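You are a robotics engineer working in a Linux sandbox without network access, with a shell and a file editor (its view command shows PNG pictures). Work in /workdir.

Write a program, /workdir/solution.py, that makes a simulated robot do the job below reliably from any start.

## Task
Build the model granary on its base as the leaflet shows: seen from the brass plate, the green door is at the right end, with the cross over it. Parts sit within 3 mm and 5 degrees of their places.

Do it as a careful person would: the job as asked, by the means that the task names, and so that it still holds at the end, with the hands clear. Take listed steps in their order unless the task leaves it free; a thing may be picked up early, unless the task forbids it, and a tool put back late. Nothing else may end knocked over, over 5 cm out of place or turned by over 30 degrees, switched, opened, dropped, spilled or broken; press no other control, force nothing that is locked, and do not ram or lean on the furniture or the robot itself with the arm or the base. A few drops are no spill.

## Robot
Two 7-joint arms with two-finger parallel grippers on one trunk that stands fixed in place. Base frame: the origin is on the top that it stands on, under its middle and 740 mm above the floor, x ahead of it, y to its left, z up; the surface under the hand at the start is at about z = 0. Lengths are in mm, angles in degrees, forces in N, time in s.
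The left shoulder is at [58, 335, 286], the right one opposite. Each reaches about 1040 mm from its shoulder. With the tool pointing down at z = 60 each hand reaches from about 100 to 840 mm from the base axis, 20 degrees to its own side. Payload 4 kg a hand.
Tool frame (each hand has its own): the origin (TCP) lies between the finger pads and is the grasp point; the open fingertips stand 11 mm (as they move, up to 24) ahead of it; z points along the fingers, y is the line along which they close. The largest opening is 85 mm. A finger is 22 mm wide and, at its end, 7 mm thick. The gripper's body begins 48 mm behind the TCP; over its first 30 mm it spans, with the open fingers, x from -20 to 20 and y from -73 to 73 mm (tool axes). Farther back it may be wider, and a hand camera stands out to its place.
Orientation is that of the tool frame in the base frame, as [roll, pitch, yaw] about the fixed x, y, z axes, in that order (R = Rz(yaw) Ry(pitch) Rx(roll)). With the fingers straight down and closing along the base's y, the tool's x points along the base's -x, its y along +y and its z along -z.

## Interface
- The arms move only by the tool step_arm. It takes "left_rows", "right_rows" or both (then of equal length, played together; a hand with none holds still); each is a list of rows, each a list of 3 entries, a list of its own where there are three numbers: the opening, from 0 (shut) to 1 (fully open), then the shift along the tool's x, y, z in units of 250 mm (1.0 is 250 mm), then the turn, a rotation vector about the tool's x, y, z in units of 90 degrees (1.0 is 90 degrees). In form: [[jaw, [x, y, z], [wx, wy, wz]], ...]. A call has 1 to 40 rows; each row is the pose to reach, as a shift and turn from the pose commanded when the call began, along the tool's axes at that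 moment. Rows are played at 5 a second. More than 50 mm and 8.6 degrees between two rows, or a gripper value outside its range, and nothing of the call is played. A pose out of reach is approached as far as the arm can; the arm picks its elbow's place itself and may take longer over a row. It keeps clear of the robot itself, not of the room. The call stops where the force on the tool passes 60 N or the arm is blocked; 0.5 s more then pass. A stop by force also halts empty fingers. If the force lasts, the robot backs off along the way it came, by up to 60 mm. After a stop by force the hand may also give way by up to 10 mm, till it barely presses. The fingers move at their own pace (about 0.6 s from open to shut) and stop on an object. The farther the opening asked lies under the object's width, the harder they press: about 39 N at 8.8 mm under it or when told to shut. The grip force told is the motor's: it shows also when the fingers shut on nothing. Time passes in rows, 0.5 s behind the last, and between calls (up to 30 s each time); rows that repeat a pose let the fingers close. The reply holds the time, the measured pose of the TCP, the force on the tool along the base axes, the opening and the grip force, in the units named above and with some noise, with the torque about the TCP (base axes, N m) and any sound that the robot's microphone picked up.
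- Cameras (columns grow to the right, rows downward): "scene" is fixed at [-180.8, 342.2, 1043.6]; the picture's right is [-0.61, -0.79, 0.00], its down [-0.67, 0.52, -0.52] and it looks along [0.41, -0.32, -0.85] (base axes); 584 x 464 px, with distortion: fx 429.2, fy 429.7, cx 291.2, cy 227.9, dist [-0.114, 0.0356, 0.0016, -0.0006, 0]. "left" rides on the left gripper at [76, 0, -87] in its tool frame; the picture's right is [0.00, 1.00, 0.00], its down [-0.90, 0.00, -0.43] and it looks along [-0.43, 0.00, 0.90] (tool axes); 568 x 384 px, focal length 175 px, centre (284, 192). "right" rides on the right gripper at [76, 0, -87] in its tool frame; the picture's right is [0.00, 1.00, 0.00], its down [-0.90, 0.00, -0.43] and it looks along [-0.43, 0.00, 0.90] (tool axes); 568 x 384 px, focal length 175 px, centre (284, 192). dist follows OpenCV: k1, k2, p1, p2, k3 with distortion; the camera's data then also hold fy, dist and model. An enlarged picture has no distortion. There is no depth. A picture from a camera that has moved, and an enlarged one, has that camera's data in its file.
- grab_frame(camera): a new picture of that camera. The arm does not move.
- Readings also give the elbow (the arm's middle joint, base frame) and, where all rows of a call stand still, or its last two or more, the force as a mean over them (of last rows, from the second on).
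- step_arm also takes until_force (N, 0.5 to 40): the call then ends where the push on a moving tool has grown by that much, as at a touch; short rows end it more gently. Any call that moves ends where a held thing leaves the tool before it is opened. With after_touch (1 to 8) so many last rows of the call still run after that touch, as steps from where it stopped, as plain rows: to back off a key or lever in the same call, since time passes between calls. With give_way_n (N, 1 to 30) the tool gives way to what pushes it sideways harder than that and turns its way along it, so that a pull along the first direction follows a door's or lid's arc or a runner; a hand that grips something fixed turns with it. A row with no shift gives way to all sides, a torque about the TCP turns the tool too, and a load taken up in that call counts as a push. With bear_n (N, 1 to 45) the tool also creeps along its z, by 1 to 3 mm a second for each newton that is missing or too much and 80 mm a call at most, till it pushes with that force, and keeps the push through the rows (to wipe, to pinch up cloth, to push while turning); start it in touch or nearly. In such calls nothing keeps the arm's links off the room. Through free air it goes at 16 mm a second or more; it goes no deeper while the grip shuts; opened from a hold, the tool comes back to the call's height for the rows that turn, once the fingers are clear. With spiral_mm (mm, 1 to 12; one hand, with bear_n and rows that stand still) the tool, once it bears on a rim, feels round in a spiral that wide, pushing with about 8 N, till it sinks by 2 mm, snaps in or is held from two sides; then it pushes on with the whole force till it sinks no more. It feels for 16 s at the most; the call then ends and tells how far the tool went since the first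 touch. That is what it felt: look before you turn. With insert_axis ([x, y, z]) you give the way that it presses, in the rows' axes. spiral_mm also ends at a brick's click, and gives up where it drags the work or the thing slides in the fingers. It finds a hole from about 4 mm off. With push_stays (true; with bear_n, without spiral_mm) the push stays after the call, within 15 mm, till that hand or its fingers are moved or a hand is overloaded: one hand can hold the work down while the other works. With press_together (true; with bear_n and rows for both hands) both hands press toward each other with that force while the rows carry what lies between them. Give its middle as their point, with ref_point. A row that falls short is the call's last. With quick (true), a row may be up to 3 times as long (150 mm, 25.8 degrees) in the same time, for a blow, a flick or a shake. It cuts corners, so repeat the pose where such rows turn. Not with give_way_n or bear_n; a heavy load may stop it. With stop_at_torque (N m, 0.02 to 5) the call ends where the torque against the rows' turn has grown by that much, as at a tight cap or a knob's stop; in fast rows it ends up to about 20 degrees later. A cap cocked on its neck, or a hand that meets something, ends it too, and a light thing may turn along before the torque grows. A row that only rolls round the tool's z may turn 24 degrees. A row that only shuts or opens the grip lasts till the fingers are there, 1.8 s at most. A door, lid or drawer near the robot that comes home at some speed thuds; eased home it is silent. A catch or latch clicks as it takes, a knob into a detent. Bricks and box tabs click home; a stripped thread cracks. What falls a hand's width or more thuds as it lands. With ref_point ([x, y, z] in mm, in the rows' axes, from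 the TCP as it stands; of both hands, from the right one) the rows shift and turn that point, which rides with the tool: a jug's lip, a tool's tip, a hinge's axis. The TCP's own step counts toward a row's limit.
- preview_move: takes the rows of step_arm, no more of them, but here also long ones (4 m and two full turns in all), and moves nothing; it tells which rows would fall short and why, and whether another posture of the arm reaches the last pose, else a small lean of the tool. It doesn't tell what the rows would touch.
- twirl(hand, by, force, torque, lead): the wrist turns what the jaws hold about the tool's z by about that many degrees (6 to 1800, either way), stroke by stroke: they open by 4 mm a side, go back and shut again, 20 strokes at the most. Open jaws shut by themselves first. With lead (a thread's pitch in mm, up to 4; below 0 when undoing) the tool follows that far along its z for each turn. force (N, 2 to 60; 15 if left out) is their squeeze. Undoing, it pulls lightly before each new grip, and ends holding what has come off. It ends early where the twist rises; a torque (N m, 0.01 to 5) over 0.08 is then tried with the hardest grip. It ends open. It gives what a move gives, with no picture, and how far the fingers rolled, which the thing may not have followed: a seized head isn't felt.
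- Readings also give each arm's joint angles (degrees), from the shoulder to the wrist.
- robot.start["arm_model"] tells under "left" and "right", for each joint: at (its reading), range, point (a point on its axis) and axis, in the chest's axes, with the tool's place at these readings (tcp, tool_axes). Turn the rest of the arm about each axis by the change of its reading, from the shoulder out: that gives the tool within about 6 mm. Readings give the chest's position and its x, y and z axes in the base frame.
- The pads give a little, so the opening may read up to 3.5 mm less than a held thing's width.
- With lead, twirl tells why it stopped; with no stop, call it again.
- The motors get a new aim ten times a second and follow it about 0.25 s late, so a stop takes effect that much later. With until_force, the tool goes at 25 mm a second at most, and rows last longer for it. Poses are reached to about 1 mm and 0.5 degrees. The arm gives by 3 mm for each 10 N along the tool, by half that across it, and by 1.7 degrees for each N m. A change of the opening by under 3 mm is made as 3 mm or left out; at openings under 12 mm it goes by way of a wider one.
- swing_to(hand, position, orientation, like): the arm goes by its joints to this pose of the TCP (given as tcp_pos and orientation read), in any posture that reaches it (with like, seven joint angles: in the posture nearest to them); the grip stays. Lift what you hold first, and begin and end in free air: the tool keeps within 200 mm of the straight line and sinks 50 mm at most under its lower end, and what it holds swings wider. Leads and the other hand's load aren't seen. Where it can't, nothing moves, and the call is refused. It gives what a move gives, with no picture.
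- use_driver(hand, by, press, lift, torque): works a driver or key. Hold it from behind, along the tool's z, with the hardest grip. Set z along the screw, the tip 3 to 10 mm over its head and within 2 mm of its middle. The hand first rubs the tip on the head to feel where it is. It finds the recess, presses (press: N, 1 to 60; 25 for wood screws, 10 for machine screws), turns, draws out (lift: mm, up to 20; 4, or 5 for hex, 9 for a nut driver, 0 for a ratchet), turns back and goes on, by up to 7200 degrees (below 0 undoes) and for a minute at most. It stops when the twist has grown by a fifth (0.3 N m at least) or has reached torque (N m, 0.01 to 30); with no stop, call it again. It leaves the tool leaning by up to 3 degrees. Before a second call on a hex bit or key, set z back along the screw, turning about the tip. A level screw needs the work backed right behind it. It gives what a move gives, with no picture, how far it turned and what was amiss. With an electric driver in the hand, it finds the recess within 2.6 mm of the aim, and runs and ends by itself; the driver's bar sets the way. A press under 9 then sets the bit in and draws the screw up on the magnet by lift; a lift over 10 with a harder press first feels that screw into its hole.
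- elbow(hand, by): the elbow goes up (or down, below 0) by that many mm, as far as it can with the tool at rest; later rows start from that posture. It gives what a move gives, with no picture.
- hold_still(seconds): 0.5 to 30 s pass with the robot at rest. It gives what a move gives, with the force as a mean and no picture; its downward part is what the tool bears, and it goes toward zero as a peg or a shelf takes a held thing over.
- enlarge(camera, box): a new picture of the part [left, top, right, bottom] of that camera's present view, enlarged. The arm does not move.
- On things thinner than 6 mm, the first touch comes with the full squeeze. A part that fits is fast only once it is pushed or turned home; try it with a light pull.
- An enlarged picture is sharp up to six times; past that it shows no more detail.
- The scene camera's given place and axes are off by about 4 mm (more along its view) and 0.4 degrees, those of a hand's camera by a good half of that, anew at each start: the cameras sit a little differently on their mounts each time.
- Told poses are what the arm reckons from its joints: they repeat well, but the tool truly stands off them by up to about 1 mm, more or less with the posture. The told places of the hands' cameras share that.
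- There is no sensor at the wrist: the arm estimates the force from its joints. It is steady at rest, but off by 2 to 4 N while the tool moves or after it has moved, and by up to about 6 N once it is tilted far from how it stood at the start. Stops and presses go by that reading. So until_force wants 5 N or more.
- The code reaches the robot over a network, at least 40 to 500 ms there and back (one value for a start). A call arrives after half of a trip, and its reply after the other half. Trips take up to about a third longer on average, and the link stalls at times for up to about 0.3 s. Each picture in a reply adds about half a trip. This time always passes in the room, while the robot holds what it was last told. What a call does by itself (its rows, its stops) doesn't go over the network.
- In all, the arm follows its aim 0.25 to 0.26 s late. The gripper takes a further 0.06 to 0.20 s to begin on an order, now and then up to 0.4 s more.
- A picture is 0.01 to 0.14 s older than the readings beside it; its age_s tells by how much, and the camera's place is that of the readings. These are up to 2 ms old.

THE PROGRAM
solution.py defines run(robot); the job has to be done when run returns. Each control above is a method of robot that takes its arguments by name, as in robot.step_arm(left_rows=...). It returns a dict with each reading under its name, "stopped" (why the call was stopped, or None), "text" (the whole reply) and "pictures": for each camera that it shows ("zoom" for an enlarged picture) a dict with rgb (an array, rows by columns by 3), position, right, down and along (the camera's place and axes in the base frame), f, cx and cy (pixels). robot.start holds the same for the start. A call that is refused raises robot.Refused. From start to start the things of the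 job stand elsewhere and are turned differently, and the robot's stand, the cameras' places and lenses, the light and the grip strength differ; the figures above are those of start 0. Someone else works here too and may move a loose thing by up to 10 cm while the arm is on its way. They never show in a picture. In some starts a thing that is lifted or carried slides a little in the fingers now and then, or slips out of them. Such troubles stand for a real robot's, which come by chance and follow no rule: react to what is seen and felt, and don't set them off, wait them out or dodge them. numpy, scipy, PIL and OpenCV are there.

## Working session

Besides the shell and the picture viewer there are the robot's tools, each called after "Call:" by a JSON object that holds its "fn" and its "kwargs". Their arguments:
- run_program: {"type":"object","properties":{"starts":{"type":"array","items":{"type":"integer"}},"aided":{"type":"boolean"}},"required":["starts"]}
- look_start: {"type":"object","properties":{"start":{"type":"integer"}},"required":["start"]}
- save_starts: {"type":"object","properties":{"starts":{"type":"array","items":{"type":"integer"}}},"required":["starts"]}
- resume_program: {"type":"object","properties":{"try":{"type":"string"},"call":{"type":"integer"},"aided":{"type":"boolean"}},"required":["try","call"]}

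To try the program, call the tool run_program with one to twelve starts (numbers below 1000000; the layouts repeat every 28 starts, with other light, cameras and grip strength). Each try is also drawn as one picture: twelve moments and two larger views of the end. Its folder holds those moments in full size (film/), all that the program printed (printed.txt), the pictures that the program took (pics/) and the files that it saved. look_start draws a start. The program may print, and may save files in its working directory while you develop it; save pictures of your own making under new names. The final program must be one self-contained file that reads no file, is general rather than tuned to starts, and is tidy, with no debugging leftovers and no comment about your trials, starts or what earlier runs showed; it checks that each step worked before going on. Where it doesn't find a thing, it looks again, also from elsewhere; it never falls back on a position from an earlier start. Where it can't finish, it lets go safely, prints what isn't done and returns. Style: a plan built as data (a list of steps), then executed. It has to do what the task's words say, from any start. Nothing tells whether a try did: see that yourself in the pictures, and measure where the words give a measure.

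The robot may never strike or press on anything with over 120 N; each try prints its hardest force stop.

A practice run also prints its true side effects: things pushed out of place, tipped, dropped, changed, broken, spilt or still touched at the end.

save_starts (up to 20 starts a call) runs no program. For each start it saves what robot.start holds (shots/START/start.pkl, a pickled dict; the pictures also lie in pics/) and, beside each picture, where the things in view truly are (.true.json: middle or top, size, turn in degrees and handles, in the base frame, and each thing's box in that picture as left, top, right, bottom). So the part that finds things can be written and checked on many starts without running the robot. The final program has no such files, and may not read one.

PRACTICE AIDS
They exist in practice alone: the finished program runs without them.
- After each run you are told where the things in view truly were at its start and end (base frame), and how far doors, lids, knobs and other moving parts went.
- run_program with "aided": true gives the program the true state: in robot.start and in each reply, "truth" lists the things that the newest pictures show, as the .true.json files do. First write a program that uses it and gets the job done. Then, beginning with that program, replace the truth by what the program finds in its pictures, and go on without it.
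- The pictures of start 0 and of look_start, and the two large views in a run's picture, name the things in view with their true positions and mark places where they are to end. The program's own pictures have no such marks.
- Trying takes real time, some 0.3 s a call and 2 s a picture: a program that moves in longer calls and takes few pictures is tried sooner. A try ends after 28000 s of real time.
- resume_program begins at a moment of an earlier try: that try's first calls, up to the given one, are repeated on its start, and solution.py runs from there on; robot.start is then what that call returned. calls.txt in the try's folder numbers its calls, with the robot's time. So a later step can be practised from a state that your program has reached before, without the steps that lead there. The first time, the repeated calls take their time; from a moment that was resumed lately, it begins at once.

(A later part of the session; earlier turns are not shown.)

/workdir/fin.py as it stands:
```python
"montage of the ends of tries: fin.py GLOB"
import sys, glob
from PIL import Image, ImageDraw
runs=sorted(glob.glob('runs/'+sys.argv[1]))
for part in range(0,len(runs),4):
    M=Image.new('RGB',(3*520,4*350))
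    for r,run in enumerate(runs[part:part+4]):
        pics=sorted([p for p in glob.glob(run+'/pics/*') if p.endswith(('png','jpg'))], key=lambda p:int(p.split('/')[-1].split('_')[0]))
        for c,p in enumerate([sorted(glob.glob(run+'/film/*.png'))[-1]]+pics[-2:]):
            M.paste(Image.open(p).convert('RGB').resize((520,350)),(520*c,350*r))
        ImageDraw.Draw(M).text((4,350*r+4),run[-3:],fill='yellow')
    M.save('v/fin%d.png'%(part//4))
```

View /workdir/v/a.png

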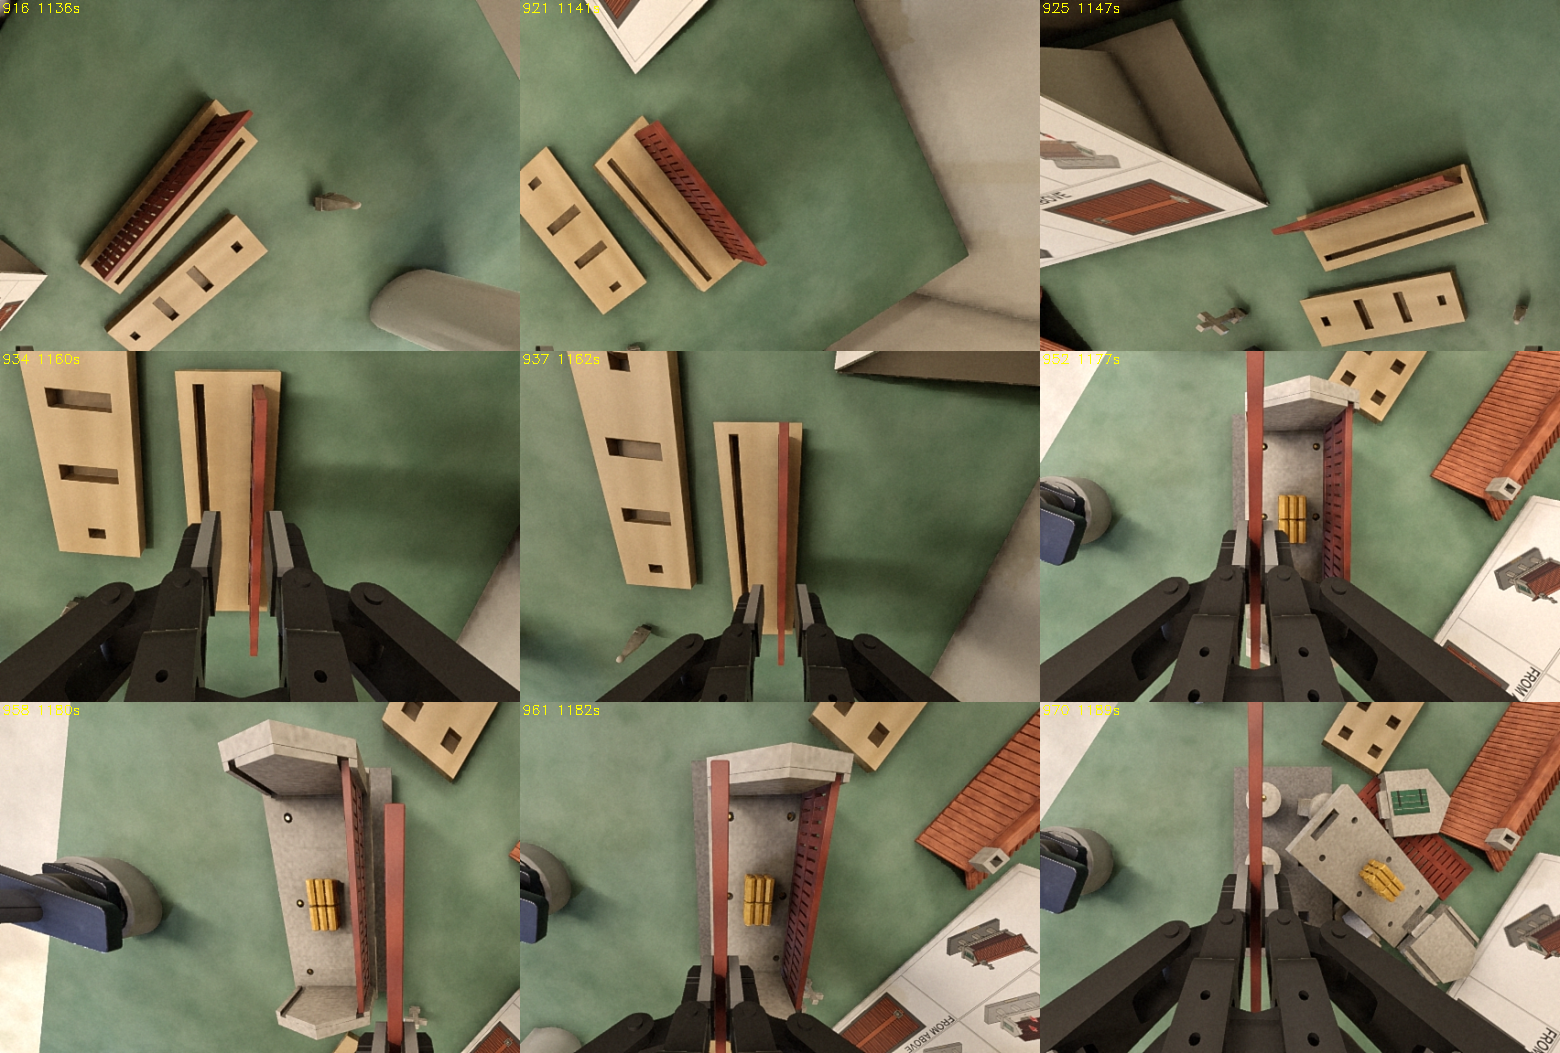

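```bash
cd /workdir && ls && cmp solution.py bak/final_054.py && wc -l solution.py src/*.py && export OMP_NUM_THREADS=1 && python3 fin.py '054*' && ls v/fin*
```

```text
bak
build.sh
core.py
dev.py
devlog.py
devtail.py
dg.py
e1.py
e10.py
e11.py
e12.py
e13.py
e14.py
e15.py
e16.py
e2.py
e20.py
e3.py
e4.py
e5.py
e6.py
e7.py
e8.py
e9.py
ed.py
emb.py
ev.py
fake.py
fin.py
fits.pkl
geo.py
inj.py
lay
lay2
lg.sh
lib0.py
m1.py
m2.py
m3.py
m4.py
m5.py
map.py
mc.py
mc2.py
mk.sh
mklay.py
mont.py
mountL0.pkl
mountR0.pkl
pics
pl.py
pp.py
reg.py
res.py
rf.py
rs.py
runs
rw.py
sf.py
shots
sim.py
solution.py
src
start0
states
t1.py
t10.py
t100.py
t101.py
t102.py
t103.py
t104.py
t105.py
t106.py
t106b.py
t107.py
t108.py
t11.py
t12.py
t13.py
t14.py
t15.py
t16.py
t2.py
t20.py
t21.py
t3.py
t30.py
t31.py
t32.py
t33.py
t34.py
t35.py
t36.py
t37.py
t38.py
t39.py
t4.py
t40.py
t41.py
t42.py
t43.py
t44.py
t5.py
t50.py
t51.py
t52.py
t53.py
t54.py
t55.py
t56.py
t57.py
t6.py
t60.py
t61.py
t62.py
t63.py
t64.py
t65.py
t66.py
t7.py
t70.py
t71.py
t72.py
t73.py
t74.py
t75.py
t76.py
t77.py
t78.py
t79.py
t8.py
t80.py
t81.py
t82.py
t83.py
t84.py
t85.py
t86.py
t87.py
t88.py
t89.py
t9.py
t90.py
t91.py
t92.py
t93.py
t94.py
t95.py
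t96.py
t97.py
t98.py
t99.py
th.py
ts.py
v
  2488 solution.py
   234 src/a_geom.py
    31 src/b_grip.py
   154 src/c_parts.py
   224 src/d_fit.py
    48 src/e_table.py
   249 src/f_arm.py
   257 src/g_find.py
   379 src/h_cell.py
   332 src/i_plan.py
    37 src/j_steps.py
   336 src/k_build.py
   207 src/l_run.py
  4976 total
v/fin0.png
v/fin1.png
v/fin2.png
```

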